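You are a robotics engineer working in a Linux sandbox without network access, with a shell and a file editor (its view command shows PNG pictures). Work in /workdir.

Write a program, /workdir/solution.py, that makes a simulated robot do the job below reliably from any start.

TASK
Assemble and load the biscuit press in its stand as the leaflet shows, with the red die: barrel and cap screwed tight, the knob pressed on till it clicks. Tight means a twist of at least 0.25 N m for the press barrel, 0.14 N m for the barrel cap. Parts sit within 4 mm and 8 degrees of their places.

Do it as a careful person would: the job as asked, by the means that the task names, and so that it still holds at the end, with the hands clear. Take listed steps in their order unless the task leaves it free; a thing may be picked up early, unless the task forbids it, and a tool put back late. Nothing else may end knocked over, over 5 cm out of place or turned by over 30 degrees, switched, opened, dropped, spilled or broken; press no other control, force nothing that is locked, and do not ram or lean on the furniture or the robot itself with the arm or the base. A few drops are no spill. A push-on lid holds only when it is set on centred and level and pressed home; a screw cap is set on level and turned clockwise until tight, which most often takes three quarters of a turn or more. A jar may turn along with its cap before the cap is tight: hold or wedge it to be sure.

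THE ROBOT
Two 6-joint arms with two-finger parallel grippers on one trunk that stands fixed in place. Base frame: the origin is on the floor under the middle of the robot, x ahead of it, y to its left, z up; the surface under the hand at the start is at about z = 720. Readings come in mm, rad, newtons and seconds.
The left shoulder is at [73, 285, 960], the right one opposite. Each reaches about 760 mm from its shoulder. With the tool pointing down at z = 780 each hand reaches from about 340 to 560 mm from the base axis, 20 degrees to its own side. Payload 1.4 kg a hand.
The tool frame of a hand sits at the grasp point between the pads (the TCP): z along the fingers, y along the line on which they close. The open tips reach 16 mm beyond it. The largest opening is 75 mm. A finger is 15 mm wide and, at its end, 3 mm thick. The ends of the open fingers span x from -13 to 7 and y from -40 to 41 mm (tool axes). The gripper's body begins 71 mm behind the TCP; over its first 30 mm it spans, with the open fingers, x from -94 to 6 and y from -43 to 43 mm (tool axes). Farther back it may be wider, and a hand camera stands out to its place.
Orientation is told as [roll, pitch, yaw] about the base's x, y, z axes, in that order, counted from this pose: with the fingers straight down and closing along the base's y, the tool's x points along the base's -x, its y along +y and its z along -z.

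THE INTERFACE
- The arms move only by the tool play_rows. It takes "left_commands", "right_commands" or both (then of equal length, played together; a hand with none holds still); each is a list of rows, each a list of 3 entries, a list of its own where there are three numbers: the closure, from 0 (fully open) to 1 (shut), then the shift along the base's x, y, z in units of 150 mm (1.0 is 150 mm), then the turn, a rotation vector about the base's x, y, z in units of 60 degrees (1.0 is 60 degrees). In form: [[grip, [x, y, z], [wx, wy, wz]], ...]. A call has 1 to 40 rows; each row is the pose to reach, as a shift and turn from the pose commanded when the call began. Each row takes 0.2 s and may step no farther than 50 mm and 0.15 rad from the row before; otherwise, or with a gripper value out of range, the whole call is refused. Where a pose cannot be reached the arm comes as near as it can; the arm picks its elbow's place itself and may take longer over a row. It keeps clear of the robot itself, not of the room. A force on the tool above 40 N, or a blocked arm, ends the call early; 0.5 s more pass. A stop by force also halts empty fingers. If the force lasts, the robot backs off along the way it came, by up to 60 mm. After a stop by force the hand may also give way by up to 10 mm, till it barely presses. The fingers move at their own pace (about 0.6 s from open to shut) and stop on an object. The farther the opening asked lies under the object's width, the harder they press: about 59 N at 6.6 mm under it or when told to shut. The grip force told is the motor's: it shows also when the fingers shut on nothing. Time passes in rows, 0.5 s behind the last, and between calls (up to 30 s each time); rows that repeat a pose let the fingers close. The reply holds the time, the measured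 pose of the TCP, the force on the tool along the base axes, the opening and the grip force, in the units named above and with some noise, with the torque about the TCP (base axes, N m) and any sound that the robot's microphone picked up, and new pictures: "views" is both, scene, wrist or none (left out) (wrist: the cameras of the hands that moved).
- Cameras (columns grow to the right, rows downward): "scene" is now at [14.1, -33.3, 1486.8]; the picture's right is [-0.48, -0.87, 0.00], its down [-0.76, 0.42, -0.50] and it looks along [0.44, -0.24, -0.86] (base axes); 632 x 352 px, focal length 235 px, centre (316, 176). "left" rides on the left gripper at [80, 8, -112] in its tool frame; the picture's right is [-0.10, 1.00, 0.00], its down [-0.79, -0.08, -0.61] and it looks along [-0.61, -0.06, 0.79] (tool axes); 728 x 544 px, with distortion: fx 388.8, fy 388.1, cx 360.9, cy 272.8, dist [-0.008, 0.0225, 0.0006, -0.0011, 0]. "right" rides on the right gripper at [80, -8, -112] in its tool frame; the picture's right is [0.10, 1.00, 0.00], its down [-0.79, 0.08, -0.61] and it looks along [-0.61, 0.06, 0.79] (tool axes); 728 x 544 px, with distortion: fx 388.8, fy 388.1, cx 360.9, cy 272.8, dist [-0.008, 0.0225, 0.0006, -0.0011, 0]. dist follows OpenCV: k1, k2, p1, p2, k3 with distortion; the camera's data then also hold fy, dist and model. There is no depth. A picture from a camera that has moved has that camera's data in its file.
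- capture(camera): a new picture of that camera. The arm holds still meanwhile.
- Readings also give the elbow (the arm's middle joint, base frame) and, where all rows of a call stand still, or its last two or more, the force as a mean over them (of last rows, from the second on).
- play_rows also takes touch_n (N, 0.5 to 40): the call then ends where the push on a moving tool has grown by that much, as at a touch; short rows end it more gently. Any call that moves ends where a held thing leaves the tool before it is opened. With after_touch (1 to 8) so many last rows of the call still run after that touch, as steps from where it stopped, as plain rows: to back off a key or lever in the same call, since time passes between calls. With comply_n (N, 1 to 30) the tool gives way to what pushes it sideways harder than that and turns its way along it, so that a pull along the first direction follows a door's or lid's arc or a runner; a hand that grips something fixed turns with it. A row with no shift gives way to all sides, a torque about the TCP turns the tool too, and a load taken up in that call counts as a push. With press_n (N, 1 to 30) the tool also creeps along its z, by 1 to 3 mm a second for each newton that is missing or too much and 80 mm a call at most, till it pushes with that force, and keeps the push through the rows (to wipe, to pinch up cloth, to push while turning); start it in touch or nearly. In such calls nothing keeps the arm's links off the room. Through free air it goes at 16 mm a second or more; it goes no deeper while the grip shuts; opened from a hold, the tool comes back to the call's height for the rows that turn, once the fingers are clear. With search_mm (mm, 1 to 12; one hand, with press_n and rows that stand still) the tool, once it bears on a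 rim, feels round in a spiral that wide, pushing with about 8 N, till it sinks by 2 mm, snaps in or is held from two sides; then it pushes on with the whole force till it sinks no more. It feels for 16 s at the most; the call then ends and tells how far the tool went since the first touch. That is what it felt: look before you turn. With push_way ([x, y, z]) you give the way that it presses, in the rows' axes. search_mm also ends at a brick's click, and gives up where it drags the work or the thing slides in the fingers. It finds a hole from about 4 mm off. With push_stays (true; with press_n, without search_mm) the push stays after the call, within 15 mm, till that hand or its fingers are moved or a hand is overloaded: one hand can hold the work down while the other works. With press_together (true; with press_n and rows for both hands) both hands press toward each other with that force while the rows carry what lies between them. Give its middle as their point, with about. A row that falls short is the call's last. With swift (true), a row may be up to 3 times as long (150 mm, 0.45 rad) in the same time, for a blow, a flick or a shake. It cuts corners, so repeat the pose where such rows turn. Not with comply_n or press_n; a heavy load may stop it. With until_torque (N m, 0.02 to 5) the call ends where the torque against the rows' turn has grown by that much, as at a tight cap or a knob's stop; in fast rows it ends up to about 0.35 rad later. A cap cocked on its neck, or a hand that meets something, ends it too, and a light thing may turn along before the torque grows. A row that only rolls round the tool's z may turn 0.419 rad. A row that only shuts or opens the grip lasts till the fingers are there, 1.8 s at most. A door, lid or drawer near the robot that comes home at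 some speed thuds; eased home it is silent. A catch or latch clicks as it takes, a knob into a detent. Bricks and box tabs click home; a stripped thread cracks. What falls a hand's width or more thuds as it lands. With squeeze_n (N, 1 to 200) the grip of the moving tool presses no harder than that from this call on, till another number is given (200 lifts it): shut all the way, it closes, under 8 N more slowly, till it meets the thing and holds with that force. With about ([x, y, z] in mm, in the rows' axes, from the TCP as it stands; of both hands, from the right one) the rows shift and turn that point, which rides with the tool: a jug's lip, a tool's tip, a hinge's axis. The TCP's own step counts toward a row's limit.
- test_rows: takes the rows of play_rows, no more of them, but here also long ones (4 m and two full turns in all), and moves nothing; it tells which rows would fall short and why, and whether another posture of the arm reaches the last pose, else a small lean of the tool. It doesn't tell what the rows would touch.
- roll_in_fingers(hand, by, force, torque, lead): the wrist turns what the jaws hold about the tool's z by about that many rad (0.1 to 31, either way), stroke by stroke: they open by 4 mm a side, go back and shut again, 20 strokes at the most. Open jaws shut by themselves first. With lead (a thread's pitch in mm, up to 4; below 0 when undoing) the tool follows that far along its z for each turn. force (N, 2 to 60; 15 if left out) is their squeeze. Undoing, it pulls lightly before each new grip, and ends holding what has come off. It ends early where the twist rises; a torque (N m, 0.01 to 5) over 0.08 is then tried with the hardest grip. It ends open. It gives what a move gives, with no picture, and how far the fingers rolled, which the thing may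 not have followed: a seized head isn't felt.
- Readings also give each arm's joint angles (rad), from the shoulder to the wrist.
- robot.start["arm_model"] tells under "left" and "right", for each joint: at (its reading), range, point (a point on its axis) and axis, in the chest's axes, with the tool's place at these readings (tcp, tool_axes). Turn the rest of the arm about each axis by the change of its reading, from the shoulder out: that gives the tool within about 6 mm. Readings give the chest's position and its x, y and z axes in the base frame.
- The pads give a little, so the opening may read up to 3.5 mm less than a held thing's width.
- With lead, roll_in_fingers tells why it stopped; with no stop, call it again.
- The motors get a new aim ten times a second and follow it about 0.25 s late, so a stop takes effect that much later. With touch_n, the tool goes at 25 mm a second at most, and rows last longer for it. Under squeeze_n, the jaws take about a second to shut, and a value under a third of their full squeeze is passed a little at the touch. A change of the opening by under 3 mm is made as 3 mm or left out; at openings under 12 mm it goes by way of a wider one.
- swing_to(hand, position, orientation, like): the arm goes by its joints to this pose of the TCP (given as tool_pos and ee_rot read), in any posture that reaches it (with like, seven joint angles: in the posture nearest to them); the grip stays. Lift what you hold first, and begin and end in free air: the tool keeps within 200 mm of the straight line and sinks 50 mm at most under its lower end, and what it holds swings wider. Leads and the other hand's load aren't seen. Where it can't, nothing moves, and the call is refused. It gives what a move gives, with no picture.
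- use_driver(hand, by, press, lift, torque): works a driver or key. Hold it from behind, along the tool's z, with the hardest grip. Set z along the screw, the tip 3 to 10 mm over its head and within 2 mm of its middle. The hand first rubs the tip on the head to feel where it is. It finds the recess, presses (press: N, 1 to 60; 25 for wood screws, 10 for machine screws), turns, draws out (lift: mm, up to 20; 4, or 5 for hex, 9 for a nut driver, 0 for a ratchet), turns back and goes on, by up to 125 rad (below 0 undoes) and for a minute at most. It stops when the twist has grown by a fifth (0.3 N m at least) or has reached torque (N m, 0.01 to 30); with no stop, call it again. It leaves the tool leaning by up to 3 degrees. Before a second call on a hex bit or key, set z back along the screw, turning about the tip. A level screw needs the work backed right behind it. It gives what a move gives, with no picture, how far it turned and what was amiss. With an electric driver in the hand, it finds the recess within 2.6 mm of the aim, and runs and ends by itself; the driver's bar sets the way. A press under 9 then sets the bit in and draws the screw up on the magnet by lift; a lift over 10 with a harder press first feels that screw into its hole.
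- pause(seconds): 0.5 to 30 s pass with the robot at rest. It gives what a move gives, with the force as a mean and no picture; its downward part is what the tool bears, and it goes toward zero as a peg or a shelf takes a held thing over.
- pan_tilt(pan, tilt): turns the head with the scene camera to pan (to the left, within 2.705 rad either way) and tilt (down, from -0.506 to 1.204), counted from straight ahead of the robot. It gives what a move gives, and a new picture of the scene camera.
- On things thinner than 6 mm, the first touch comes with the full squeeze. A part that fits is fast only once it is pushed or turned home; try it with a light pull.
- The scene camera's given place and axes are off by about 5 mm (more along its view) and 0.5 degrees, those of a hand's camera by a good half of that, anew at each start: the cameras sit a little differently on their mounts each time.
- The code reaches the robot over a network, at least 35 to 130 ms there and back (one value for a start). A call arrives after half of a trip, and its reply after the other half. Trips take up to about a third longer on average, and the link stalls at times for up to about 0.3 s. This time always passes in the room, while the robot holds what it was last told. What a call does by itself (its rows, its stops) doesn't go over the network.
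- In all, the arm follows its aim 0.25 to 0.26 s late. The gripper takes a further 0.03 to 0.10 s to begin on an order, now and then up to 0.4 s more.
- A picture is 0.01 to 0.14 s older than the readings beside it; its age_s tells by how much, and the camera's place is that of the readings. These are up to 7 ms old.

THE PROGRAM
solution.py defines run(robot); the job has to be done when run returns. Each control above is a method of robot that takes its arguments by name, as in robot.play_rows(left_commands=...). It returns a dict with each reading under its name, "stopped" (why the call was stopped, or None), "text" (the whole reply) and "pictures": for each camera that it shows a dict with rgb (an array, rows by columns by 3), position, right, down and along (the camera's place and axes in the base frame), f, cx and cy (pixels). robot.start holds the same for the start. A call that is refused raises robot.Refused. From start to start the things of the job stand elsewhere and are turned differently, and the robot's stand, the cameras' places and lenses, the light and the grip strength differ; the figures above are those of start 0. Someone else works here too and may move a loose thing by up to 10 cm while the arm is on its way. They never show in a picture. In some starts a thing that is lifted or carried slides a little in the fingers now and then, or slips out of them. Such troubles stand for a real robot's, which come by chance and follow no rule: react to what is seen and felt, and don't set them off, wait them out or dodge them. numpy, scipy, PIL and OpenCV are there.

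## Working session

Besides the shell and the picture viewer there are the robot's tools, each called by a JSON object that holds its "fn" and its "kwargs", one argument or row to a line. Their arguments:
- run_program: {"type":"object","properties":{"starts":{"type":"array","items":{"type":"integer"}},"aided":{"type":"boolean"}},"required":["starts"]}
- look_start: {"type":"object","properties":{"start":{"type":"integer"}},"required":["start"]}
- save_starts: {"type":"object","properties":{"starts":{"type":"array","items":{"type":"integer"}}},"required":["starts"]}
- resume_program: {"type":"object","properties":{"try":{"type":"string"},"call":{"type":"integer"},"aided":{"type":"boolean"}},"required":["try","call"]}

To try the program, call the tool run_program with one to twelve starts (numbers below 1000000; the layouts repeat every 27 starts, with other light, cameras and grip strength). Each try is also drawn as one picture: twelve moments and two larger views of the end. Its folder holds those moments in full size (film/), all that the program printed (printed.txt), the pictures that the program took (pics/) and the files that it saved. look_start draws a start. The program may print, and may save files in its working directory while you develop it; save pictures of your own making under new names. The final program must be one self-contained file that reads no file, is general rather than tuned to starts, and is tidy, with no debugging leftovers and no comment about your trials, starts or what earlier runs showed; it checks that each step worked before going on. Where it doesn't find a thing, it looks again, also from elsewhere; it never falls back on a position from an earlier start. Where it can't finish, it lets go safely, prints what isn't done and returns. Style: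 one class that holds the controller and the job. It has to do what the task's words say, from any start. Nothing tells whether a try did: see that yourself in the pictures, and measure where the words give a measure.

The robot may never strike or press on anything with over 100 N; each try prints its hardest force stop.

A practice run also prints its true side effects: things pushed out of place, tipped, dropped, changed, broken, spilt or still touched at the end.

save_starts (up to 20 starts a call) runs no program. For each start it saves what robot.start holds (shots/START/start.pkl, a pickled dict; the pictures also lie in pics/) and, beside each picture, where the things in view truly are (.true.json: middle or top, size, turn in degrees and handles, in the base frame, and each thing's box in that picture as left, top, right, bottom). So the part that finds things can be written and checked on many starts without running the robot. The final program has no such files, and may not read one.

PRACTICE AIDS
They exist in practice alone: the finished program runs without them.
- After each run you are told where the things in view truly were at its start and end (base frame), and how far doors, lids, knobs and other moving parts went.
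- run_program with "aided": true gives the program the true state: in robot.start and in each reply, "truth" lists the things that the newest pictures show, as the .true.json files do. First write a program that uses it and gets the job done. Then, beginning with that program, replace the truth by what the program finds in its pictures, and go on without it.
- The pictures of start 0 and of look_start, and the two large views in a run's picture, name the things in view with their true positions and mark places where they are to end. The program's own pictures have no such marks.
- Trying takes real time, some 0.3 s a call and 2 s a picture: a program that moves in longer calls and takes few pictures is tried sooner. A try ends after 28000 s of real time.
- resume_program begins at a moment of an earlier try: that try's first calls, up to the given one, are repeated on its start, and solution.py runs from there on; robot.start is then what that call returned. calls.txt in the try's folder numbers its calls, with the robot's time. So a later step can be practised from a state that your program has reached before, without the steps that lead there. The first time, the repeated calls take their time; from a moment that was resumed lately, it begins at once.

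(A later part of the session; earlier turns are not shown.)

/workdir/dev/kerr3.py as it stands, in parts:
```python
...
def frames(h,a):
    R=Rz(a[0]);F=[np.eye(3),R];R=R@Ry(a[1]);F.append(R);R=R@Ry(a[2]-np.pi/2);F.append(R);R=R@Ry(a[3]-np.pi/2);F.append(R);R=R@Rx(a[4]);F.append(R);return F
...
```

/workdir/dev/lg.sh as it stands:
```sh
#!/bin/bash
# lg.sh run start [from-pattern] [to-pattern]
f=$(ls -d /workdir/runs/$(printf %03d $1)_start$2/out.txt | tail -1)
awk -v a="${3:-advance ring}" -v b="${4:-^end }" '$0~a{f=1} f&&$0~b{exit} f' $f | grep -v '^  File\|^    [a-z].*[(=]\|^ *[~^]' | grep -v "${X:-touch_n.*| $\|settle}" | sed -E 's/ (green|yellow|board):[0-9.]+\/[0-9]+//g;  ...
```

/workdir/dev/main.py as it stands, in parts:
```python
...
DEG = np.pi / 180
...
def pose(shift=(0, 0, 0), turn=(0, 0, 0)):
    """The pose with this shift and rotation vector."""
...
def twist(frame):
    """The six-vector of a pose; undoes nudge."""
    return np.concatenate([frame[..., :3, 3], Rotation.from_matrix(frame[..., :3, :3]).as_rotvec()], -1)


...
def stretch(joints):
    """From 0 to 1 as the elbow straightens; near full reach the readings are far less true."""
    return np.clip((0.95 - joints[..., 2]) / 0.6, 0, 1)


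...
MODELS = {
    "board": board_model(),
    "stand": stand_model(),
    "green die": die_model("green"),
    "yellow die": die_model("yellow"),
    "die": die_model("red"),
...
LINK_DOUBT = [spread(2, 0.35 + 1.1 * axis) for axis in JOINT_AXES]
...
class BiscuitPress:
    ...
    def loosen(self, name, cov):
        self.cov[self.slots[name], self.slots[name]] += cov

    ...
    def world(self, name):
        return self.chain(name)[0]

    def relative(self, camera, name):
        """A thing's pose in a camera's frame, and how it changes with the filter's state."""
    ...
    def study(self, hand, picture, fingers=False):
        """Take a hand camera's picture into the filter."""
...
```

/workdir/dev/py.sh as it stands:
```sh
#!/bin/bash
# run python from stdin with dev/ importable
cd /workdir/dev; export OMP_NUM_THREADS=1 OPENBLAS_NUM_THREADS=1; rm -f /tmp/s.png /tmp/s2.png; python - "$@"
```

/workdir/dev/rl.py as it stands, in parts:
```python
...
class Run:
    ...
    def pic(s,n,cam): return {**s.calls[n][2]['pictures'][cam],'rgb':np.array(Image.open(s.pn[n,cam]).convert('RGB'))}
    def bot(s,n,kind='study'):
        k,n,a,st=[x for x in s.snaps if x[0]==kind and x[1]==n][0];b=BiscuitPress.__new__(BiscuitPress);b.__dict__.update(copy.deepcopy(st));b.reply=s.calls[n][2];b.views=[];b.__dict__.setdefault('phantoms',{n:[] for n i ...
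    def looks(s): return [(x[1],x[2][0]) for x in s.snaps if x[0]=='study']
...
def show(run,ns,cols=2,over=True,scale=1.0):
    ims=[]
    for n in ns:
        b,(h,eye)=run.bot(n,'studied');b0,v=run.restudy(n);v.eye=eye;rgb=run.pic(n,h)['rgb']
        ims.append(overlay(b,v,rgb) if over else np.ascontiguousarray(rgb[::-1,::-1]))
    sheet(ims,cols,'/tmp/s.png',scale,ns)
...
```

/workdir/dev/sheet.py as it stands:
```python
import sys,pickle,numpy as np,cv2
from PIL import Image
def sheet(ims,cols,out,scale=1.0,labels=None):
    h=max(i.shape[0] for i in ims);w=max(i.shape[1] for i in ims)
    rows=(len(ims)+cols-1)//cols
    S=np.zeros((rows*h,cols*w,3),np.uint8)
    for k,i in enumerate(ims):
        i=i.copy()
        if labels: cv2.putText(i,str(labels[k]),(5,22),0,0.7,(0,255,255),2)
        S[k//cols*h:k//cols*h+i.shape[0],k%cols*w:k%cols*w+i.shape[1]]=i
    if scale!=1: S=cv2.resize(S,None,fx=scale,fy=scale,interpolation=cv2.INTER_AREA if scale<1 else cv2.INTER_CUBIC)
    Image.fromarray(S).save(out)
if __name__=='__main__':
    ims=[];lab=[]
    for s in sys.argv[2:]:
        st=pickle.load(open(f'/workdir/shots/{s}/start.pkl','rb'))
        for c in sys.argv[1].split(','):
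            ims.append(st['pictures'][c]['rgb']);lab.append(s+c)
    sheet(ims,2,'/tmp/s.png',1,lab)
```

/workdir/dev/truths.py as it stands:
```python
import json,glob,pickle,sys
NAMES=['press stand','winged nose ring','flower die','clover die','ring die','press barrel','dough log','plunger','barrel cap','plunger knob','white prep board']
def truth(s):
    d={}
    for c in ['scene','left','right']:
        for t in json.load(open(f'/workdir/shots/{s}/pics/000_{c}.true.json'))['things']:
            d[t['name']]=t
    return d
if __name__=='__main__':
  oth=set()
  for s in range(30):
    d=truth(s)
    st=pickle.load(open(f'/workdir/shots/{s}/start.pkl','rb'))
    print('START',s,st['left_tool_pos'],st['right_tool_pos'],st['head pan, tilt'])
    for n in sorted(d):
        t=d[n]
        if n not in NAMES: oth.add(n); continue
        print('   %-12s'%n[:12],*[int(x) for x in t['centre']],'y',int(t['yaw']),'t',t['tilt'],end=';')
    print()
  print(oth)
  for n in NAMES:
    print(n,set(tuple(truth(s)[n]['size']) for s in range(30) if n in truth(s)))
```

```bash
cd /workdir; W=220 dev/lg.sh 33 76 "advance knob" | head -70; echo; W=220 dev/lg.sh 33 63 "advance knob" | head -110
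```

```text
#416 t998 advance knob
#416 t998 shift_plunger
#416 t998 plan_shift plunger -> (left,[ 6.1 -1.6 62.6]<150,R{cost=1.21}) 1.2s
   #420 look right cap:0.81/1 barrel:0.69/1 plunger:0.69/1
   #424 look right cap:0.79/2 barrel:0.77/0 plunger:0.67/0
   #427 look right cap:0.92/2 barrel:0.89/0
      #433 bear 6.0 0.00 F [-0.8, 0.4, 7.1] M [0.06, 0.06, 0.0] off [-0.4 -0.2 -1.3] [-0.3  0.8 -0.3] z 871.8 dyaw -0.05  st[501 74 744 y119 t0] kn[754 -128 744 y-98 t0] pl[501 74 862 y-48 t0] 
#433 t1035 brace right R{cost=1.21} -> None 40.4s
   #435 look left stand:0.56/0 knob:0.68/2 cap:0.52/5 barrel:0.60/1 plunger:0.51/1
   #438 left 1 {'squeeze_n': 40} F [-0.1, 0.3, 0.4] M [0.01, -0.01, -0.02] w 9.1 37.2 | 
      #441 bear -1.5 0.00 F [1.6, -0.5, -1.0] M [0.0, -0.01, 0.02] off [ 0.5 -0.5 -3.1] [ 0.2  0.1 -0.2] z 904.7 dyaw -0.05  st[501 74 744 y119 t0] kn[754 -128 744 y-98 t0] pl[501 74 874 y-48 t0] 
      #442 bear -3.0 0.00 F [1.5, 0.5, -3.1] M [0.04, 0.0, 0.0] off [ 0.4 -0.6 -0.8] [-0.  -0.2  0.1] z 907.0 dyaw 0.24  st[501 74 744 y119 t0] kn[754 -128 744 y-98 t0] pl[501 73 877 y-48 t0] 
#449 t1067 check_seat left plunger 85.75
   #450 look left knob:0.73/1 cap:0.37/3 plunger:0.53/0
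#450 t1068 advance knob
#450 t1068 plan knob -> R{hand=right cost=16.93 spots=([381.6  78.4 730. ]<0,[339.3 121.  730. ]<0,[297.1 163.7 730. ]<0,[360.8 184.6 730. ]<0)} 17.3s
#450 t1068 pick knob R{hand=right cost=16.93 spots=([381.6  78.4 730. ]<0,[339.3 121.  730. ]<0,[297.1 163.7 730. ]<0,[360.8 184.6 730. ]<0)}
   #453 look right knob:0.74/1
   #455 look right knob:0.66/0
   #457 look right knob:0.56/1
   #461 right 1 {'squeeze_n': 60} F [-1.2, -0.3, 0.1] M [-0.04, -0.02, 0.01] w 34.8 55.9 | 
   #464 look right !knob:0.31/6
#464 t1114 set_down right knob ([381.6  78.4 730. ]<0,[339.3 121.  730. ]<0,[297.1 163.7 730. ]<0,[360.8 184.6 730. ]<0)
#464 t1114 withdraw
#464 t1114 set_down right knob

#450 t1048 advance knob
#450 t1048 shift_plunger
#450 t1048 plan_shift plunger -> (right,[ 3.3 -1.9 62.9]<165,R{cost=1.63}) 1.5s
   #454 look left !cap:0.18/14 !barrel:0.27/18 !plunger:0.23/1
#454 t1061 recover the stand has moved
#459 t1074 advance knob
#459 t1074 locate stand
   #461 look right
   #463 look right knob:0.89/2
#463 t1084 find stand 2 views 0.55 -> False 2.1s
   #466 look left
   #468 look left knob:0.85/0
   #470 look left
   #473 look right
   #475 look right knob:0.88/1
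   #477 look right knob:0.94/0
#477 t1110 find stand 8 views 0.45 -> True 5.2s
#477 t1110 shift_plunger
#477 t1110 plan_shift plunger -> (right,[ 3.3 -1.9 62.9]<165,R{cost=1.62}) 1.6s
   #480 look left cap:0.79/17 barrel:0.74/7 plunger:0.54/0
   #483 look left cap:0.74/4 barrel:0.74/2 plunger:0.64/0
   #486 look left cap:0.82/2 barrel:0.85/1
      #489 bear 6.0 0.00 F [0.4, -0.1, 6.1] M [-0.09, 0.04, -0.02] off [ 1.4 -0.6 -0.1] [0.2 0.3 0.6] z 873.5 dyaw 0.63  st[284 -99 744 y-76 t0] kn[402 -292 744 y53 t0] pl[284 -99 864 y25 t0] 
#489 t1139 brace left R{cost=1.62} -> None 23.9s
   #491 look right stand:0.52/4 !cap:0.08/0 !barrel:0.14/0 !ring:0.21/1 !plunger:0.17/1
   #496 right 1 {'squeeze_n': 40} F [0.0, -1.2, 4.1] M [0.18, -0.07, -0.04] w 8.0 37.7 | 
      #499 bear -1.5 0.00 F [-0.8, -1.2, -2.8] M [0.07, -0.01, -0.01] off [-0.2 -0.6 -7.1] [-0.6  0.5  0.1] z 904.8 dyaw 0.03  st[284 -99 744 y-76 t0] kn[402 -292 744 y53 t0] pl[283 -99 872 y26 t2] 
      #500 bear -3.0 0.00 F [-0.2, 0.2, -2.1] M [0.03, 0.0, 0.02] off [-0.1 -0.5 -5.6] [-0.4  0.4  0.1] z 906.3 dyaw 0.01  st[284 -99 744 y-76 t0] kn[402 -292 744 y53 t0] pl[283 -99 873 y26 t2] 
      #501 bear -4.5 0.00 F [0.6, 0.2, -1.9] M [0.0, 0.0, 0.03] off [-0.3 -0.6 -3.7] [-0.2  0.2  0.1] z 908.1 dyaw -0.02  st[284 -99 744 y-76 t0] kn[402 -292 744 y53 t0] pl[283 -99 875 y26 t2] 
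      #502 bear -6.0 0.00 F [0.0, 0.4, -2.5] M [-0.06, 0.02, 0.03] off [ 0.2 -0.9 -1.8] [-0.2  0.2 -0. ] z 910.0 dyaw -0.09  st[284 -99 744 y-76 t0] kn[402 -292 744 y53 t0] pl[283 -99 877 y26 t2] 
      #503 bear -7.5 0.00 F [1.7, 1.4, -2.4] M [-0.01, 0.11, 0.06] off [1.1 0.2 1.3] [-0.1 -0.2 -0.2] z 913.2 dyaw -0.18  st[284 -99 744 y-76 t0] kn[402 -292 744 y53 t0] pl[283 -98 880 y26 t2] 
#510 t1181 check_seat right plunger 87.79
   #511 look right !stand:0.33/0 !cap:0.12/7 !barrel:0.34/1 !ring:0.17/0 plunger:0.44/14
#511 t1182 advance knob
#511 t1182 shift_plunger
#511 t1182 plan_shift plunger -> (right,[ 3.3 -1.9 62.9]<165,R{cost=1.72}) 1.3s
   #514 look left cap:0.72/3 barrel:0.67/2 !plunger:0.32/2
   #517 look left cap:0.78/1 barrel:0.76/1 !plunger:0.35/8
   #520 look left cap:0.85/0 barrel:0.78/1
      #525 bear 6.0 0.00 F [0.8, 0.0, 6.8] M [-0.05, 0.05, 0.04] off [ 1.2  0.3 -0.4] [-0.   0.   0.7] z 873.3 dyaw 0.74  st[284 -98 744 y-76 t0] kn[402 -292 744 y53 t0] pl[283 -98 880 y26 t2] 
#525 t1213 brace left R{cost=1.72} -> None 28.8s
   #527 look right stand:0.42/1 !cap:0.14/1 !barrel:0.17/0 !ring:0.23/0 plunger:0.51/3
   #530 right 1 {'squeeze_n': 40} F [0.8, -0.5, 0.2] M [-0.01, -0.03, 0.0] w 8.8 36.6 | 
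      #533 bear -1.5 0.00 F [0.7, 0.1, -8.4] M [0.09, -0.07, -0.02] off [ 0.1 -0.7 -9.7] [-0.4  0.4  0.1] z 900.2 dyaw 0.08  st[284 -98 744 y-76 t0] kn[402 -292 744 y53 t0] pl[282 -99 880 y26 t0] 
      #534 bear -3.0 0.00 F [0.8, -0.1, -9.0] M [0.11, -0.1, 0.04] off [ 0.1 -0.3 -9.6] [-0.4  0.4  0.2] z 900.3 dyaw 0.11  st[284 -99 744 y-76 t0] kn[402 -292 744 y53 t0] pl[282 -98 881 y26 t0] 
      #535 bear -4.5 0.00 F [0.7, 0.0, -10.4] M [0.05, -0.05, 0.01] off [ 0.4  0.  -9.5] [-0.4  0.4  0.3] z 900.4 dyaw 0.11  st[284 -99 744 y-76 t0] kn[402 -292 744 y53 t0] pl[282 -98 881 y26 t0] 
      #536 bear -6.0 0.00 F [0.3, 0.2, -11.5] M [0.04, -0.04, -0.04] off [ 0.6 -0.  -9.3] [-0.4  0.4  0.3] z 900.6 dyaw -0.08  st[284 -99 744 y-76 t0] kn[402 -292 744 y53 t0] pl[282 -98 881 y26 t0] 
      #537 bear -7.5 0.00 F [0.6, -0.2, -12.1] M [0.03, 0.0, -0.05] off [ 1.1  0.2 -8. ] [-0.2  0.3  0.2] z 901.8 dyaw -0.01  st[284 -99 744 y-76 t0] kn[402 -292 744 y53 t0] pl[283 -98 882 y26 t1] 
      #538 bear -9.0 0.00 F [-0.3, 0.9, -12.6] M [-0.01, 0.0, 0.0] off [ 1.6  1.3 -7.1] [0.  0.1 0.2] z 902.8 dyaw -0.03  st[284 -99 744 y-76 t0] kn[402 -292 744 y53 t0] pl[283 -97 883 y26 t1] 
      #539 bear -10.5 0.00 F [1.1, 0.9, -12.4] M [0.06, 0.0, -0.01] off [ 1.7  1.8 -5.5] [0.2 0.1 0.2] z 904.3 dyaw 0.02  st[284 -99 744 y-76 t0] kn[402 -292 744 y53 t0] pl[283 -97 884 y26 t1] 
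#546 t1254 check_seat right plunger 81.00
   #547 look right stand:0.40/2 !cap:0.11/2 !barrel:0.27/3 !ring:0.16/0 plunger:0.64/15
#547 t1254 advance knob
#547 t1254 shift_plunger
#547 t1254 plan_shift plunger -> (right,[ 3.3 -1.9 62.9]<165,R{cost=1.72}) 1.4s
   #550 look left cap:0.70/1 barrel:0.68/0 plunger:0.46/6
   #553 look left cap:0.76/0 barrel:0.83/0 plunger:0.58/1
   #556 look left cap:0.86/0 barrel:0.82/0
      #560 bear 6.0 0.00 F [0.7, -1.0, 6.1] M [-0.05, 0.05, 0.04] off [ 0.4 -0.1 -0.1] [0.4 0.3 0.7] z 873.6 dyaw 0.85  st[284 -99 744 y-76 t0] kn[402 -292 744 y53 t0] pl[284 -99 880 y26 t0] 
#560 t1283 brace left R{cost=1.72} -> None 28.0s
   #562 look right stand:0.49/1 !cap:0.15/0 !barrel:0.22/0 !ring:0.22/0 !plunger:0.23/6
   #565 right 1 {'squeeze_n': 40} F [1.6, 0.0, 0.5] M [0.01, -0.02, 0.0] w 8.8 35.5 | 
      #568 bear -1.5 0.00 F [-0.7, -1.0, -9.9] M [0.39, -0.26, -0.02] off [ 0.8  0.1 -9.3] [-0.4  0.2  0.2] z 899.5 dyaw 0.00  st[284 -99 744 y-76 t0] kn[402 -292 744 y53 t0] pl[283 -98 880 y27 t0] 
      #569 bear -3.0 0.00 F [0.1, 0.2, -8.5] M [0.27, -0.15, 0.0] off [ 1.1  0.2 -9. ] [-0.2  0.2  0.2] z 899.8 dyaw -0.04  st[284 -99 744 y-76 t0] kn[402 -292 744 y53 t0] pl[283 -98 881 y27 t0] 
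      #570 bear -4.5 0.00 F [0.0, -0.3, -10.3] M [0.23, -0.15, 0.0] off [ 0.9  0.4 -8.5] [-0.2  0.2  0.2] z 900.3 dyaw -0.03  st[284 -99 744 y-76 t0] kn[402 -292 744 y53 t0] pl[283 -98 881 y27 t0] 
      #571 bear -6.0 0.00 F [0.1, -1.0, -11.0] M [0.22, -0.16, 0.01] off [ 0.8  0.7 -8.1] [-0.2  0.2  0.2] z 900.8 dyaw 0.08  st[284 -99 744 y-76 t0] kn[402 -292 744 y53 t0] pl[283 -98 881 y27 t0] 
      #572 bear -7.5 0.00 F [1.2, 1.1, -10.8] M [0.05, -0.07, -0.03] off [ 1.   0.9 -7.7] [-0.1  0.2  0.2] z 901.2 dyaw -0.09  st[284 -99 744 y-76 t0] kn[402 -292 744 y53 t0] pl[283 -98 882 y27 t1] 
      #573 bear -9.0 0.00 F [0.6, -0.4, -11.8] M [0.02, -0.05, 0.04] off [ 1.6  1.1 -6. ] [-0.1  0.2  0.2] z 902.9 dyaw 0.05  st[284 -99 744 y-76 t0] kn[402 -292 744 y53 t0] pl[284 -97 883 y27 t1] 
      #574 bear -10.5 0.00 F [0.9, 0.0, -13.0] M [0.05, 0.0, 0.0] off [ 1.7  1.3 -4.6] [-0.1  0.   0.1] z 904.2 dyaw -0.13  st[284 -99 744 y-76 t0] kn[402 -292 744 y53 t0] pl[284 -97 884 y26 t1] 
#581 t1325 check_seat right plunger 81.90
   #582 look right stand:0.42/0 !cap:0.12/1 !barrel:0.24/0 !ring:0.21/0 plunger:0.71/12
#582 t1326 advance knob
#582 t1326 shift_plunger
#582 t1326 plan_shift plunger -> (right,[ 3.3 -1.9 62.9]<165,R{cost=1.71}) 1.2s
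   #585 look left cap:0.71/3 barrel:0.69/1 plunger:0.54/4
   #589 look left cap:0.74/1 barrel:0.77/0 plunger:0.58/1
   #592 look left cap:0.84/1 barrel:0.82/1
      #598 bear 6.0 0.00 F [-1.0, 0.6, 5.6] M [-0.08, 0.06, -0.01] off [ 0.6  0.8 -0. ] [0.5 0.6 0.6] z 873.7 dyaw 0.66  st[284 -99 744 y-76 t0] kn[402 -292 744 y53 t0] pl[284 -99 880 y27 t0] 
#598 t1362 brace left R{cost=1.71} -> None 33.6s
   #600 look right stand:0.50/0 !cap:0.16/1 !barrel:0.17/0 !ring:0.22/0 !plunger:0.16/6
   #603 right 1 {'squeeze_n': 40} F [0.7, -0.6, 1.3] M [-0.03, 0.01, 0.02] w 8.8 36.6 | 
      #606 bear -1.5 0.00 F [0.9, 0.4, -4.8] M [0.08, -0.05, 0.0] off [ 0.5 -0.2 -9.3] [-0.2  0.2  0.1] z 899.8 dyaw 0.01  st[284 -99 744 y-76 t0] kn[402 -292 744 y53 t0] pl[283 -99 880 y27 t0] 
      #607 bear -3.0 0.00 F [1.7, 0.2, -8.2] M [0.07, -0.07, 0.0] off [ 0.7  0.  -9. ] [-0.2  0.2  0.2] z 900.1 dyaw 0.11  st[284 -99 744 y-76 t0] kn[402 -292 744 y53 t0] pl[283 -99 880 y27 t0] 
      #608 bear -4.5 0.00 F [0.6, -1.7, -9.5] M [0.15, -0.07, -0.04] off [ 0.8  0.1 -8.5] [-0.2  0.3  0.4] z 900.6 dyaw 0.15  st[284 -99 744 y-76 t0] kn[402 -292 744 y53 t0] pl[283 -98 881 y27 t0] 
      #609 bear -6.0 0.00 F [0.8, 0.2, -9.7] M [0.06, -0.08, -0.02] off [ 1.   0.2 -7.9] [-0.1  0.3  0.4] z 901.2 dyaw -0.04  st[284 -99 744 y-76 t0] kn[402 -292 744 y53 t0] pl[283 -98 881 y27 t0] 
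      #610 bear -7.5 0.00 F [-0.1, 0.3, -11.4] M [0.06, -0.06, 0.03] off [ 1.1  0.6 -7.1] [-0.1  0.2  0.3] z 902.1 dyaw -0.10  st[284 -99 744 y-76 t0] kn[402 -292 744 y53 t0] pl[283 -98 882 y27 t0] 
      #611 bear -9.0 0.00 F [0.1, 0.0, -11.5] M [0.0, -0.03, 0.0] off [ 1.3  1.1 -6.3] [-0.   0.2  0.4] z 902.9 dyaw 0.15  st[284 -99 744 y-76 t0] kn[402 -292 744 y53 t0] pl[284 -98 882 y27 t0] 
      #612 bear -10.5 0.00 F [2.2, 1.2, -12.2] M [0.02, 0.0, -0.01] off [ 1.8  1.2 -4.9] [0.1 0.  0.3] z 904.2 dyaw -0.11  st[284 -99 744 y-76 t0] kn[402 -292 744 y53 t0] pl[284 -98 884 y27 t1] 
#619 t1402 check_seat right plunger 81.60
   #620 look right stand:0.43/0 !cap:0.16/1 !barrel:0.23/0 !ring:0.20/1 plunger:0.61/3
#620 t1403 advance knob
#620 t1403 shift_plunger
#620 t1403 plan_shift plunger -> (right,[ 3.3 -1.9 62.9]<165,R{cost=1.71}) 1.3s
   #623 look left cap:0.67/2 barrel:0.74/1 plunger:0.53/1
   #626 look left cap:0.80/1 barrel:0.78/1 plunger:0.52/0
   #629 look left cap:0.88/1 barrel:0.88/0
      #632 bear 6.0 0.00 F [0.5, 1.0, 6.3] M [-0.1, 0.06, 0.01] off [ 0.6  0.  -0.2] [0.1 0.2 0.6] z 873.6 dyaw 0.96  st[284 -99 744 y-76 t0] kn[402 -292 744 y53 t0] pl[283 -99 880 y27 t0] 
#632 t1430 brace left R{cost=1.71} -> None 24.2s
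   #634 look right stand:0.55/1 !cap:0.14/0 !barrel:0.20/0 !ring:0.22/0 plunger:0.44/7
   #637 right 1 {'squeeze_n': 40} F [-0.1, 0.2, -0.5] M [0.0, -0.04, -0.03] w 8.8 36.3 | 
      #640 bear -1.5 0.00 F [0.3, 0.0, -9.7] M [0.24, -0.25, -0.04] off [ 1.   0.  -9.5] [-0.3  0.2  0.1] z 899.8 dyaw 0.04  st[284 -99 744 y-76 t0] kn[402 -292 744 y53 t0] pl[284 -98 880 y27 t0] 
      #641 bear -3.0 0.00 F [-0.6, -0.7, -9.5] M [0.27, -0.26, -0.02] off [ 1.5  0.2 -9.3] [-0.3  0.2  0.1] z 900.0 dyaw 0.02  st[283 -99 744 y-76 t0] kn[402 -292 744 y53 t0] pl[284 -98 881 y27 t1] 
      #642 bear -4.5 0.00 F [-1.3, -0.6, -10.5] M [0.17, -0.19, -0.02] off [ 1.6  0.3 -8.9] [-0.2  0.1  0.2] z 900.5 dyaw 0.03  st[283 -99 744 y-76 t0] kn[402 -292 744 y53 t0] pl[284 -98 881 y27 t1] 
      #643 bear -6.0 0.00 F [1.0, 0.2, -10.1] M [0.11, -0.13, -0.02] off [ 1.5  0.6 -8.5] [-0.2  0.1  0.2] z 900.9 dyaw 0.04  st[283 -99 744 y-76 t0] kn[401 -292 744 y53 t0] pl[284 -98 881 y27 t1] 
      #644 bear -7.5 0.00 F [1.1, 1.2, -11.1] M [0.04, -0.07, 0.0] off [ 1.8  0.9 -7.6] [-0.2  0.1  0.2] z 901.8 dyaw -0.01  st[283 -99 744 y-76 t0] kn[401 -292 744 y53 t0] pl[284 -98 882 y27 t1] 
      #645 bear -9.0 0.00 F [1.4, -0.7, -11.2] M [0.01, -0.07, -0.01] off [ 1.9  1.1 -6.5] [-0.1  0.   0.2] z 902.9 dyaw 0.02  st[283 -99 744 y-76 t0] kn[401 -292 744 y53 t0] pl[284 -98 883 y27 t1] 
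      #646 bear -10.5 0.00 F [1.0, -0.4, -14.0] M [0.04, -0.04, -0.02] off [ 2.1  0.8 -4.8] [-0.  -0.1  0.2] z 904.6 dyaw -0.04  st[283 -99 744 y-76 t0] kn[401 -292 744 y53 t0] pl[284 -98 884 y27 t1] 
#653 t1471 check_seat right plunger 81.69
   #654 look right stand:0.50/0 !cap:0.18/1 !barrel:0.22/0 !ring:0.23/1 plunger:0.68/2
#654 t1472 advance knob
```

```bash
cd /workdir; cat dev/rl.py; ls runs/033_start63/pics | head -5; ls runs/033_start63/pics | wc -l; W=200 dev/lg.sh 33 63 "advance plunger" "advance knob" | grep -v bear | head -90
```

```text
"load harness logs"
import sys,pickle,glob,time,copy;sys.path.insert(0,'/workdir/dev')
from main import *
from PIL import Image
from truths import truth
from sheet import sheet
np.set_printoptions(precision=1,suppress=True,linewidth=220)
TN={'stand':'press stand','ring':'winged nose ring','die':'flower die','green die':'clover die','yellow die':'ring die','barrel':'press barrel','dough':'dough log','plunger':'plunger','cap':'barrel cap','knob':'plunger knob','board':'white prep board'}
def dirs(n,s='*'): return sorted(glob.glob(f'/workdir/runs/{int(n):03d}_start{s}'),key=lambda d:int(d.split('start')[-1]))
class Run:
    def __init__(s,d,start=None):
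        if start is not None: d=dirs(d,start)[0]
        s.d=d;s.start=int(d.split('start')[-1].split('_')[0]);s.calls,s.snaps=pickle.load(open(d+'/log.pkl','rb'))
        s.files=sorted((f for f in glob.glob(d+'/pics/*.png') if not f.split('/')[-1].startswith('000')),key=lambda f:int(f.split('/')[-1].split('_')[0]))
        s.pn={};k=0
        for i,c in enumerate(s.calls):
            for cam in (c[2]['pictures'] if i else ()): s.pn[i,cam]=s.files[k];assert s.files[k].endswith(cam+'.png');k+=1
    def pic(s,n,cam): return {**s.calls[n][2]['pictures'][cam],'rgb':np.array(Image.open(s.pn[n,cam]).convert('RGB'))}
    def bot(s,n,kind='study'):
        k,n,a,st=[x for x in s.snaps if x[0]==kind and x[1]==n][0];b=BiscuitPress.__new__(BiscuitPress);b.__dict__.update(copy.deepcopy(st));b.reply=s.calls[n][2];b.views=[];b.__dict__.setdefault('phantoms',{n:[] for n in MODELS});return b,a
    def looks(s): return [(x[1],x[2][0]) for x in s.snaps if x[0]=='study']
    def restudy(s,n):
        b,(h,f)=s.bot(n);v=b.study(h,s.pic(n,h),f);return b,v
def overlay(b,v,rgb,names=None,crop=None):
    im=(255*(rgb/255.)**0.8).astype(np.uint8);eye=b.world('board')@v.eye
    for n in names or b.things():
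        p,_=sight(v,MODELS[n],inv(eye)@b.world(n),b.occluders(v.camera,n));r=v.seen.get(n)
        for u in project(v,carry(inv(eye)@b.world(n),p))[::1]: cv2.circle(im,tuple((u*16).round().astype(int)),10,(0,220,0) if r is None or r.good else (255,0,255),-1,cv2.LINE_AA,4)
    return np.ascontiguousarray(im[::-1,::-1])
def show(run,ns,cols=2,over=True,scale=1.0):
    ims=[]
    for n in ns:
        b,(h,eye)=run.bot(n,'studied');b0,v=run.restudy(n);v.eye=eye;rgb=run.pic(n,h)['rgb']
        ims.append(overlay(b,v,rgb) if over else np.ascontiguousarray(rgb[::-1,::-1]))
    sheet(ims,cols,'/tmp/s.png',scale,ns)
def terr(b,s,n):
    T=truth(s%27);B=T['white prep board'];Bp=pose([*B['centre'][:2],730],Z*B['yaw']*DEG)
    f=inv(b.world('board'))@b.world(n);sk=carry(f,MODELS[n].skin);c=carry(f,MODELS[n].centre[None])[0]
    return c-carry(inv(Bp),np.array([T[TN[n]]['centre']]))[0],lean(f)/DEG-T[TN[n]]['tilt']
000_left.json
000_left.png
000_right.json
000_right.png
000_scene.json
484
#312 t725 advance plunger
#312 t725 plan plunger -> R{hand=right cost=0.92 spots=()} 0.3s
#312 t725 pick plunger R{hand=right cost=0.92 spots=()}
   #314 look right plunger:0.83/2
   #316 look right plunger:0.78/6
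   #318 look right plunger:0.73/0
   #322 right 1 {'squeeze_n': 40} F [4.3, 2.3, -0.5] M [-0.02, 0.07, -0.04] w 8.8 36.9 | 
   #325 look right plunger:0.72/3
#325 t747 advance plunger
#325 t747 insert right plunger
   #327 look right stand:0.55/2 barrel:0.64/1 ring:0.73/2 plunger:0.85/0
   #330 look right stand:0.53/3 barrel:0.68/1 ring:0.73/2 plunger:0.84/0
#333 t764 enter right plunger 2.09 100 -> True 9.6s
#340 t775 check_seat right plunger 70 2.09
   #341 look right stand:0.55/2 barrel:0.67/1 ring:0.80/2 plunger:0.60/1
#341 t776 advance plunger
   in_place plunger True xy [0.3 0.3] h 70.1 lean 0.5 st[284 -99 744 y-75 t0] pl[284 -98 864 y30 t1]
#341 t776 advance cap
#341 t776 plan cap -> R{hand=right cost=1.72 spots=()} 0.2s
#341 t776 pick cap R{hand=right cost=1.72 spots=()}
   #343 look right stand:0.77/2 knob:0.88/0 cap:0.96/11 ring:0.75/5
   #345 look right stand:0.69/1 knob:0.74/2 cap:0.93/2
   #347 look right stand:0.72/0 knob:0.74/2 cap:0.90/1
   #350 right 1 {'squeeze_n': 40} F [-1.4, -0.1, 0.4] M [0.04, -0.02, -0.04] w 56.7 35.7 | 
   #353 look right stand:0.70/1 knob:0.75/0 cap:0.90/0
#353 t797 advance cap
#353 t797 insert right cap
   #355 look right stand:0.57/2 cap:0.88/0 barrel:0.70/0 ring:0.78/2 plunger:0.69/0
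   #358 look right stand:0.55/3 cap:0.91/0 barrel:0.66/1 ring:0.71/2
#360 t812 enter right cap 5.24 120 -> True 5.8s
#362 t816 enter right cap 5.24 100 -> True 6.7s
#366 t821 check_seat right cap 95.50 5.24
   #367 look right stand:0.59/1 cap:0.85/1 barrel:0.70/0 ring:0.76/1 plunger:0.62/0
#367 t822 advance cap
   in_place cap True xy [-0.   0.4] h 94.3 lean 0.2 st[284 -99 744 y-75 t0] ca[284 -98 864 y35 t0]
#367 t822 screw cap
   #369 look right stand:0.50/1 cap:0.88/5 barrel:0.68/1 ring:0.70/1 plunger:0.83/0
   #374 right 1 {'squeeze_n': 9} F [0.4, -1.3, 0.1] M [0.06, -0.03, 0.02] w 57.0 12.4 | 
   #376 right 40 {'until_torque': 0.2} F [-0.9, 0.5, 1.2] M [-0.03, -0.03, 0.07] w 57.0 11.9 | 
   #377 right 38 {'until_torque': 0.2} F [0.9, 0.4, 2.8] M [-0.05, 0.05, 0.06] w 56.7 11.5 | 
#377 t858 wind right [ 283.5 -102.   854.1]<0 arr -> False 55.6s
   #382 look right stand:0.57/3 cap:0.87/3 barrel:0.74/1 ring:0.69/0 plunger:0.69/0
   #386 right 1 {'squeeze_n': 9} F [-0.4, -0.2, -0.1] M [0.02, 0.04, -0.02] w 57.4 12.4 | 
   #388 right 40 {'until_torque': 0.2} F [0.3, -0.7, 3.2] M [0.07, -0.01, 0.1] w 57.4 11.5 | 
   #389 right 38 {'until_torque': 0.2} F [2.4, 2.2, 2.4] M [-0.04, 0.06, 0.06] w 57.4 11.8 | 
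#389 t899 wind right [ 283.2 -101.8  852.8]<0 arr -> False 62.2s
   #394 look right stand:0.54/2 cap:0.87/2 barrel:0.66/1 ring:0.70/0 plunger:0.65/0
   #399 right 1 {'squeeze_n': 9} F [0.1, 0.0, -1.0] M [-0.03, 0.05, -0.01] w 57.0 11.5 | 
   #401 right 40 {'until_torque': 0.2} F [1.2, 0.0, 3.2] M [0.05, -0.05, 0.1] w 57.0 12.0 | 
   #402 right 38 {'until_torque': 0.2} F [-0.3, 1.0, 1.8] M [-0.13, 0.08, 0.09] w 57.0 11.6 | 
#402 t941 wind right [ 283.  -101.9  851.2]<0 arr -> False 52.2s
   #407 look right stand:0.55/2 cap:0.88/1 barrel:0.73/1 ring:0.67/0 plunger:0.76/0
   #412 right 1 {'squeeze_n': 9} F [-0.7, -0.2, -0.4] M [0.05, -0.05, 0.02] w 57.0 11.0 | 
   #414 right 40 {'until_torque': 0.2} F [0.0, -1.3, 1.7] M [0.0, 0.04, 0.03] w 57.0 12.1 | 
   #415 right 38 {'until_torque': 0.2} F [-1.4, -2.0, 1.8] M [-0.03, 0.07, 0.08] w 57.0 12.0 | 
#415 t985 wind right [ 283.  -101.7  849.7]<0 arr -> False 67.5s
   #420 look right stand:0.55/2 cap:0.83/3 barrel:0.71/3 ring:0.69/3 plunger:0.61/0
   #424 right 1 {'squeeze_n': 9} F [-1.5, -0.2, 0.2] M [0.03, -0.02, -0.01] w 57.4 11.5 | 
   #426 right 40 {'until_torque': 0.2} F [-0.4, -0.4, 1.1] M [0.11, 0.04, 0.12] w 57.4 11.8 | 
   #427 right 38 {'until_torque': 0.2} F [-1.8, -1.7, 0.3] M [-0.05, -0.07, -0.08] w 57.4 10.8 | STOP row 12 (right hand): the torque grew by the amount asked
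#427 t1021 wind right [ 282.8 -101.4  848.2]<0 arr -> True 50.3s
   #431 look right stand:0.64/3 cap:0.84/3 barrel:0.70/1 ring:0.60/4 plunger:0.77/1
   #435 right 1 {'squeeze_n': 60} F [0.7, 1.6, 0.3] M [0.0, -0.01, -0.02] w 56.7 58.1 | 
#446 t1043 tighten right cap -> True 31.9s
#449 t1047 check_seat right cap 87.20
   #450 look right stand:0.66/1 knob:0.78/0 cap:0.86/1 barrel:0.67/3 ring:0.73/2 plunger:0.67/0
   in_place cap True xy [0.4 0.5] h 86.9 lean 0.7 st[284 -99 744 y-76 t0] ca[284 -99 857 y-149 t0]
```

```bash
cd /workdir/dev; ./py.sh <<'E'
from rl import *
r=Run(33,63)
show(r,[450,454,463,477,480,491],3,True,0.75)
for n in [450,454,463,477,480,483,486,491,511,514]:
    b,(h,eye)=r.bot(n,'studied')
    print(n,h,*['%s %s'%(k,(b.world(k)@pose(MODELS[k].centre))[:3,3].round(1)) for k in ('stand','board','cap','plunger') if k in b.frames], b.lost)
E
```

```text
450 right stand [ 283.9 -102.5  743.3] board [373.2   6.9 724.6] cap [ 283.8 -102.1  855.6] plunger [ 283.6 -102.2  863.5] set()
454 left stand [ 283.9 -102.5  743.3] board [373.2   6.9 724.6] cap [ 283.8 -102.1  855.6] plunger [ 283.6 -102.2  863.5] set()
463 right stand [ 284.2 -102.3  743.3] board [373.6   7.1 724.6] cap [ 284.1 -101.9  855.7] plunger [ 283.9 -102.   863.6] {'stand'}
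477 right stand [ 284.5 -102.5  743.3] board [373.9   7.  724.6] cap [ 284.4 -102.1  855.7] plunger [ 284.2 -102.2  863.6] {'stand'}
480 left stand [276.8 -91.2 744. ] board [373.9   7.1 724.6] cap [276.8 -91.1 857.2] plunger [276.9 -91.1 864.2] set()
483 left stand [278.2 -91.3 744. ] board [373.9   7.  724.6] cap [278.2 -91.3 857.2] plunger [278.1 -91.3 864.3] set()
486 left stand [279.  -91.6 744. ] board [373.9   7.  724.6] cap [278.9 -91.6 857.2] plunger [278.8 -91.6 864.4] set()
491 right stand [281.8 -92.3 744. ] board [374.    7.  724.6] cap [281.8 -92.2 857.2] plunger [281.7 -92.2 864.4] set()
511 right stand [282.8 -93.  743.9] board [374.1   7.1 724.6] cap [282.8 -93.  857.2] plunger [283.8 -93.8 867.9] set()
514 left stand [282.3 -92.7 743.9] board [374.2   7.1 724.6] cap [282.5 -92.6 857.3] plunger [283.7 -93.5 867.5] set()
```

View /tmp/s.png

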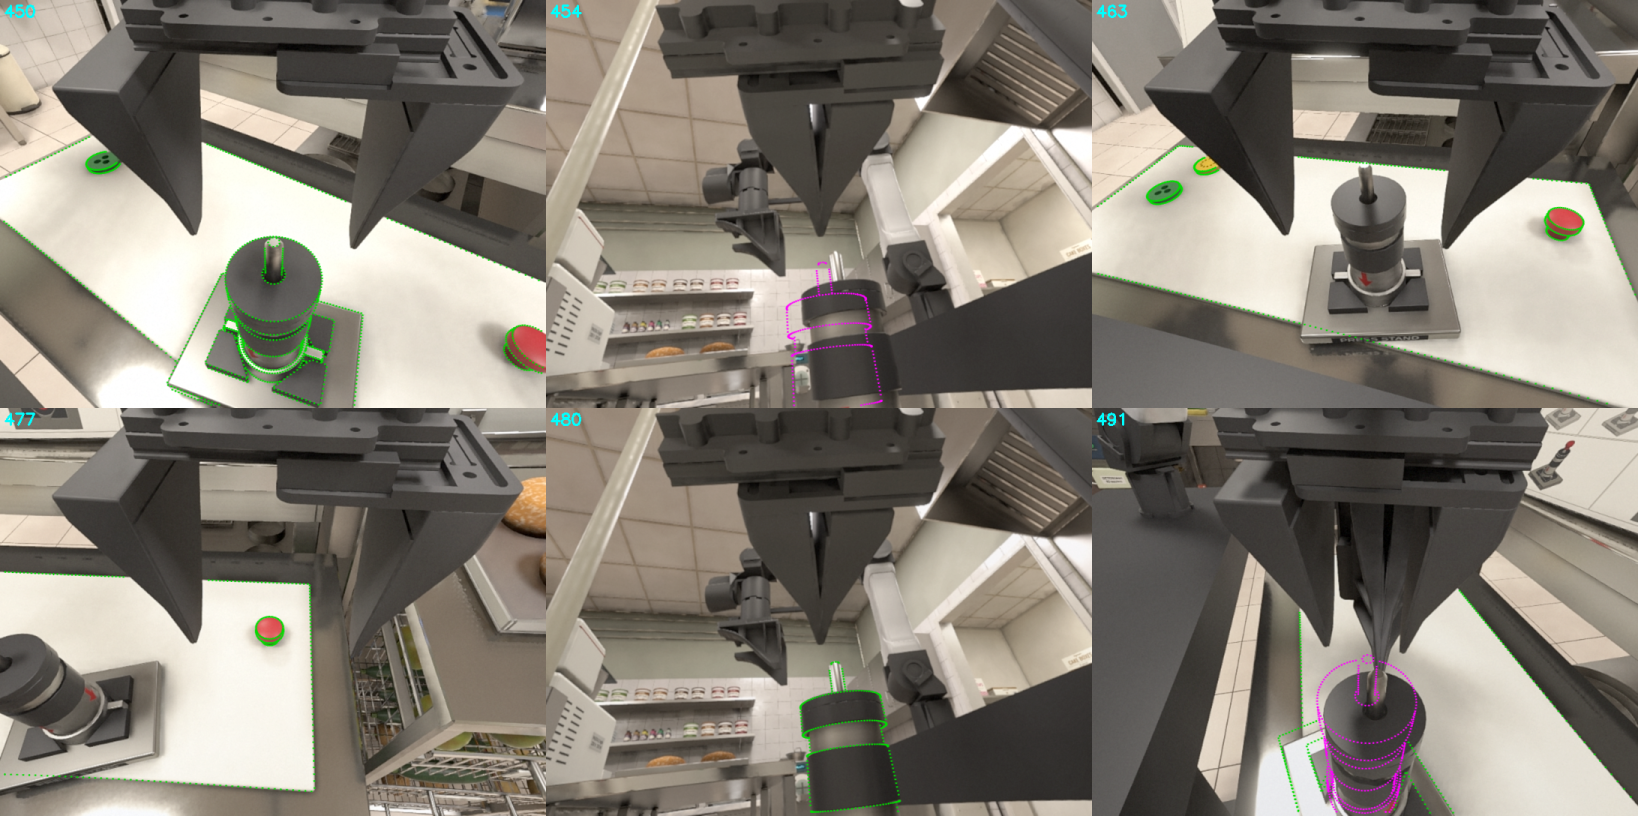

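```bash
cd /workdir/dev; ./py.sh <<'E'
from rl import *
r=Run(33,63)
np.set_printoptions(precision=2,suppress=True,linewidth=220)
for n in (454,):
    b,(h,f)=r.bot(n)
    print('joints',b.joints[h], 'stretch',stretch(b.joints[h]), b.reply['left_joint angles'], b.reply['left_wrist_force'], b.reply['left_moment'])
    print(b.world(h))
    g,sl=b.relative((h,'camera'),'cap'); cov=sl@b.cov@sl.T
    print('sd cap',np.sqrt(np.diag(cov))*[1,1,1,57,57,57])
    for j in range(6): print(j, twist(b.frames[h,j])*[1,1,1,57,57,57], np.sqrt(np.diag(b.cov)[b.slots[h,j]])*[1,1,1,57,57,57])
    for j in range(6): b.loosen((h,j),LINK_DOUBT[j]*0.3)
    w0=b.world(h)
    v=b.study(h,r.pic(n,h)); print({k:(round(x.support,2),round(x.surprise)) for k,x in v.seen.items()})
    print((b.world(h)-w0)[:3,3], twist(b.world(h)@inv(w0))[3:]/DEG)
    for j in range(6): print(j, twist(b.frames[h,j])*[1,1,1,57,57,57])
print([ (n,np.round(r.bot(n)[0].joints[h],2)) for n,h in r.looks() if h=='left' and n<456])
E
W=200 ./lg.sh 33 63 "survey" "advance plunger" | grep -E "look left|pick|insert|screw|locate" | head -60
```

```text
joints [-0.46  0.55  2.32 -0.88 -1.38 -0.42] stretch 0.0 [0.464, 0.548, 0.0, 2.32, -0.881, 0.187, -0.426] [-0.4, -0.1, -0.1] [-0.02, 0.03, -0.01]
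[[  0.03   0.96  -0.28 314.21]
 [  0.08  -0.28  -0.96 -10.12]
 [ -1.     0.01  -0.09 887.74]
 [  0.     0.     0.     1.  ]]
sd cap [1.63 1.88 1.6  0.44 0.49 1.03]
0 [-0.98  2.56  0.94 -0.12 -0.29 -2.02] [1.81 1.37 1.49 0.04 0.04 0.41]
1 [-3.45  2.24  0.53 -0.21 -0.3  -0.12] [0.84 1.75 1.48 0.11 0.4  0.33]
2 [ 0.96  2.17 -0.81 -0.12  0.3  -0.  ] [1.81 1.75 0.27 0.05 0.54 0.04]
3 [ 0.9   2.06  0.21  0.02 -2.32 -0.01] [0.46 1.75 1.74 0.09 0.52 0.07]
4 [ 1.73  1.02  2.41  2.59 -0.03 -0.3 ] [1.47 1.71 1.33 0.35 0.33 0.26]
5 [ 2.53 -7.56  0.3  -0.02 -0.01  2.68] [1.46 0.92 1.43 0.32 0.22 0.35]
{'cap': (np.float64(0.74), 9), 'barrel': (np.float64(0.73), 7), 'plunger': (np.float64(0.58), 0)}
[ 7.11 -9.59 -3.89] [ 0.49 -0.27  0.94]
0 [-0.63  1.91  0.58 -0.08 -0.28 -2.38]
1 [-3.04  1.6   0.31 -0.22  0.08 -0.18]
2 [ 2.11  1.48 -0.77 -0.14 -0.56 -0.  ]
3 [ 1.5   1.33  0.54 -0.04 -2.35  0.04]
4 [ 1.52  0.28  1.5   3.91  0.05 -0.39]
5 [ 2.45 -6.19 -0.43  0.02  0.02  3.07]
[(5, array([-1.03,  0.53,  1.47,  0.95, -0.  ,  0.59])), (7, array([-1.07,  0.55,  1.49,  0.96, -0.02, -0.58])), (9, array([-0.74,  0.06,  1.93,  1.01, -0.03, -0.01])), (11, array([-0.35,  0.08,  1.89,  1.22, -0.03, -0.02])), (13, array([ 0.15,  0.04,  1.94,  1.21, -0.03, -0.02])), (27, array([-0.55,  0.97,  1.04,  1.1 ,  0.07,  1.  ])), (29, array([-0.55,  1.04,  1.05,  1.02,  0.07,  0.98])), (31, array([-0.54,  1.08,  1.06,  0.96,  0.07,  0.98])), (36, array([-0.54,  1.05,  1.03,  1.04,  0.07,  0.98])), (38, array([-1.03,  0.92,  1.15,  0.99, -0.04, -0.05])), (40, array([-1.03,  0.93,  1.21,  0.9 , -0.05, -0.05])), (47, array([-1.03,  0.93,  1.21,  0.89, -0.05, -0.05])), (57, array([-1.03,  0.93,  1.22,  0.88, -0.05, -0.05])), (61, array([-1.02,  0.94,  1.21,  0.9 , -0.05, -0.06])), (68, array([-1.03,  0.94,  1.21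,  0.89, -0.06, -0.06])), (73, array([-1.02,  0.95,  1.18,  0.92, -0.05, -0.06])), (81, array([-1.03,  0.96,  1.18,  0.92, -0.05, -0.07])), (86, array([-1.03,  0.93,  1.22,  0.88, -0.05, -0.07])), (97, array([-1.03,  0.88,  1.15,  1.02, -0.06, -0.07])), (99, array([0.15, 0.06, 2.51, 0.51, 0.05, 0.69])), (101, array([0.17, 0.22, 2.54, 0.32, 0.05, 0.68])), (103, array([0.18, 0.31, 2.56, 0.21, 0.06, 0.67])), (108, array([0.18, 0.2 , 2.53, 0.36, 0.05, 0.67])), (110, array([-1.03,  0.89,  1.17,  0.98, -0.04, -0.04])), (113, array([-1.03,  0.93,  1.2 ,  0.91, -0.04, -0.05])), (123, array([-1.02,  0.87,  1.11,  1.05, -0.05, -0.05])), (125, array([-0.3 ,  0.93,  1.08,  1.16, -0.04, -0.27])), (128, array([-0.26,  0.32,  1.72,  0.98, -0.04,  0.56])), (130, array([-0.29,  0.29,  1.77,  0.95, -0.03, -0.6 ])), (132, array([-0.37,  0.9 ,  1.13,  1.15, -0.03, -0.21])), (134, array([-0.37,  0.95,  1.2 ,  1.02, -0.04, -0.2 ])), (136, array([-0.37,  0.99,  1.23,  0.97, -0.03, -0.2 ])), (141, array([-0.37,  0.96,  1.2 ,  1.04, -0.03, -0.2 ])), (143, array([-0.65,  0.85,  1.42,  0.9 , -0.06, -0.93])), (151, array([-0.66,  0.81,  1.33,  1.06, -0.04, -0.95])), (186, array([-0.98,  0.79,  1.18,  1.24,  0.08,  1.75])), (199, array([-0.99,  0.84,  1.23,  1.14,  0.09,  1.75])), (212, array([-0.99,  0.84,  1.24,  1.13,  0.09,  1.74])), (225, array([-0.99,  0.84,  1.24,  1.14,  0.08,  1.74])), (237, array([-1.02,  0.88,  1.16,  1.01,  0.  ,  0.28])), (255, array([-0.99,  0.84,  1.25,  1.12,  0.08,  1.73])), (266, array([-1.02,  0.89,  1.15,  1.  , -0.  ,  0.27])), (286, array([-1.02,  0.86,  1.  ,  1.19, -0.01,  0.2 ])), (454, array([-0.46,  0.55,  2.32, -0.88, -1.38, -0.42]))]
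   #5 look left left:0.88/3 stand:0.82/2
   #7 look left left:0.81/0 stand:0.45/3
   #9 look left stand:0.76/2
   #11 look left stand:0.74/2
   #13 look left
#24 t49 pick ring R{hand=left cost=2.07 spots=()}
   #27 look left barrel:0.79/1 ring:0.66/2 plunger:0.73/0
   #29 look left barrel:0.68/0 ring:0.69/2 plunger:0.75/1
   #31 look left barrel:0.70/1 ring:0.74/3 plunger:0.72/0
   #36 look left !barrel:0.17/0 ring:0.78/0 plunger:0.84/2
#36 t100 insert left ring
   #38 look left stand:0.63/7 knob:1.00/0 cap:0.90/0 ring:0.76/1 plunger:0.79/5
   #40 look left stand:0.59/4 cap:1.00/0 ring:0.70/0 plunger:0.77/1
   #47 look left stand:0.64/4 cap:1.00/0 ring:0.69/0 plunger:0.71/1
   #57 look left stand:0.62/5 cap:1.00/0 ring:0.67/0 plunger:0.80/1
   #61 look left stand:0.60/2 ring:0.68/0 plunger:0.77/0
   #68 look left stand:0.64/2 cap:1.00/0 ring:0.64/0 plunger:0.74/0
   #73 look left stand:0.64/2 ring:0.67/0 plunger:0.79/0
   #81 look left stand:0.65/1 ring:0.65/1 plunger:0.73/0
   #86 look left stand:0.63/2 cap:1.00/0 ring:0.66/0 plunger:0.78/0
   #97 look left stand:0.62/8 knob:0.85/0 cap:0.80/1 ring:0.75/7 plunger:0.79/2
#97 t246 pick die R{hand=left cost=1.75 spots=()}
   #99 look left die:0.95/0
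   #101 look left die:0.95/0
   #103 look left die:0.95/0
   #108 look left die:0.96/0
#108 t266 insert left die
   #110 look left stand:0.57/2 die:0.89/0 knob:0.85/0 cap:0.86/0 ring:0.78/1 plunger:0.79/0
   #113 look left stand:0.67/2 die:0.93/1 cap:1.00/0 ring:0.80/1 plunger:0.79/0
   #123 look left stand:0.62/1 die:0.65/1 knob:0.91/0 cap:0.85/0 ring:0.59/0 plunger:0.79/0
#123 t296 pick barrel R{hand=left cost=9.27 spots=([405.3  84.5 756.8]<90)}
   #125 look left dough:1.00/0 !barrel:0.05/0 plunger:0.79/1
#125 t306 locate barrel
   #128 look left plunger:0.66/0
   #130 look left stand:0.52/6 die:0.94/0 cap:0.84/1 ring:0.48/2 plunger:0.92/0
#130 t316 pick barrel R{hand=left cost=9.70 spots=([405.7  84.7 756.8]<90)}
   #132 look left dough:0.92/1 barrel:0.69/0
   #134 look left dough:0.98/0 barrel:0.69/2 plunger:0.55/0
   #136 look left dough:0.95/2 barrel:0.73/6 plunger:0.67/0
   #141 look left dough:0.97/1 barrel:0.74/4 plunger:0.72/0
   #143 look left stand:0.94/7 barrel:0.72/2
   #151 look left stand:0.68/0 barrel:0.70/25
#151 t358 pick barrel R{hand=right cost=3.82 spots=()}
#165 t389 insert right barrel
#183 t424 screw barrel
   #186 look left stand:0.75/12 dough:0.93/1 barrel:0.66/6 ring:0.76/20 plunger:0.74/7
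   #199 look left stand:0.70/22 dough:0.97/2 barrel:0.64/1 ring:0.68/8 plunger:0.82/2
   #212 look left stand:0.75/12 dough:0.95/0 barrel:0.68/1 ring:0.72/2 plunger:0.77/1
   #225 look left stand:0.78/4 dough:0.93/1 barrel:0.65/0 ring:0.74/2 plunger:0.81/1
   #237 look left stand:0.64/5 knob:0.73/1 barrel:0.69/4 ring:0.79/5
   #255 look left stand:0.78/8 dough:0.98/1 barrel:0.66/1 ring:0.70/2 plunger:0.73/0
   #266 look left stand:0.64/1 knob:0.69/0 barrel:0.66/2 ring:0.71/3
   #286 look left stand:0.56/3 knob:0.91/0 dough:0.93/3 barrel:0.69/4 ring:0.75/13 plunger:0.82/0
#286 t675 pick dough R{hand=right cost=1.35 spots=()}
#299 t698 insert right dough
```

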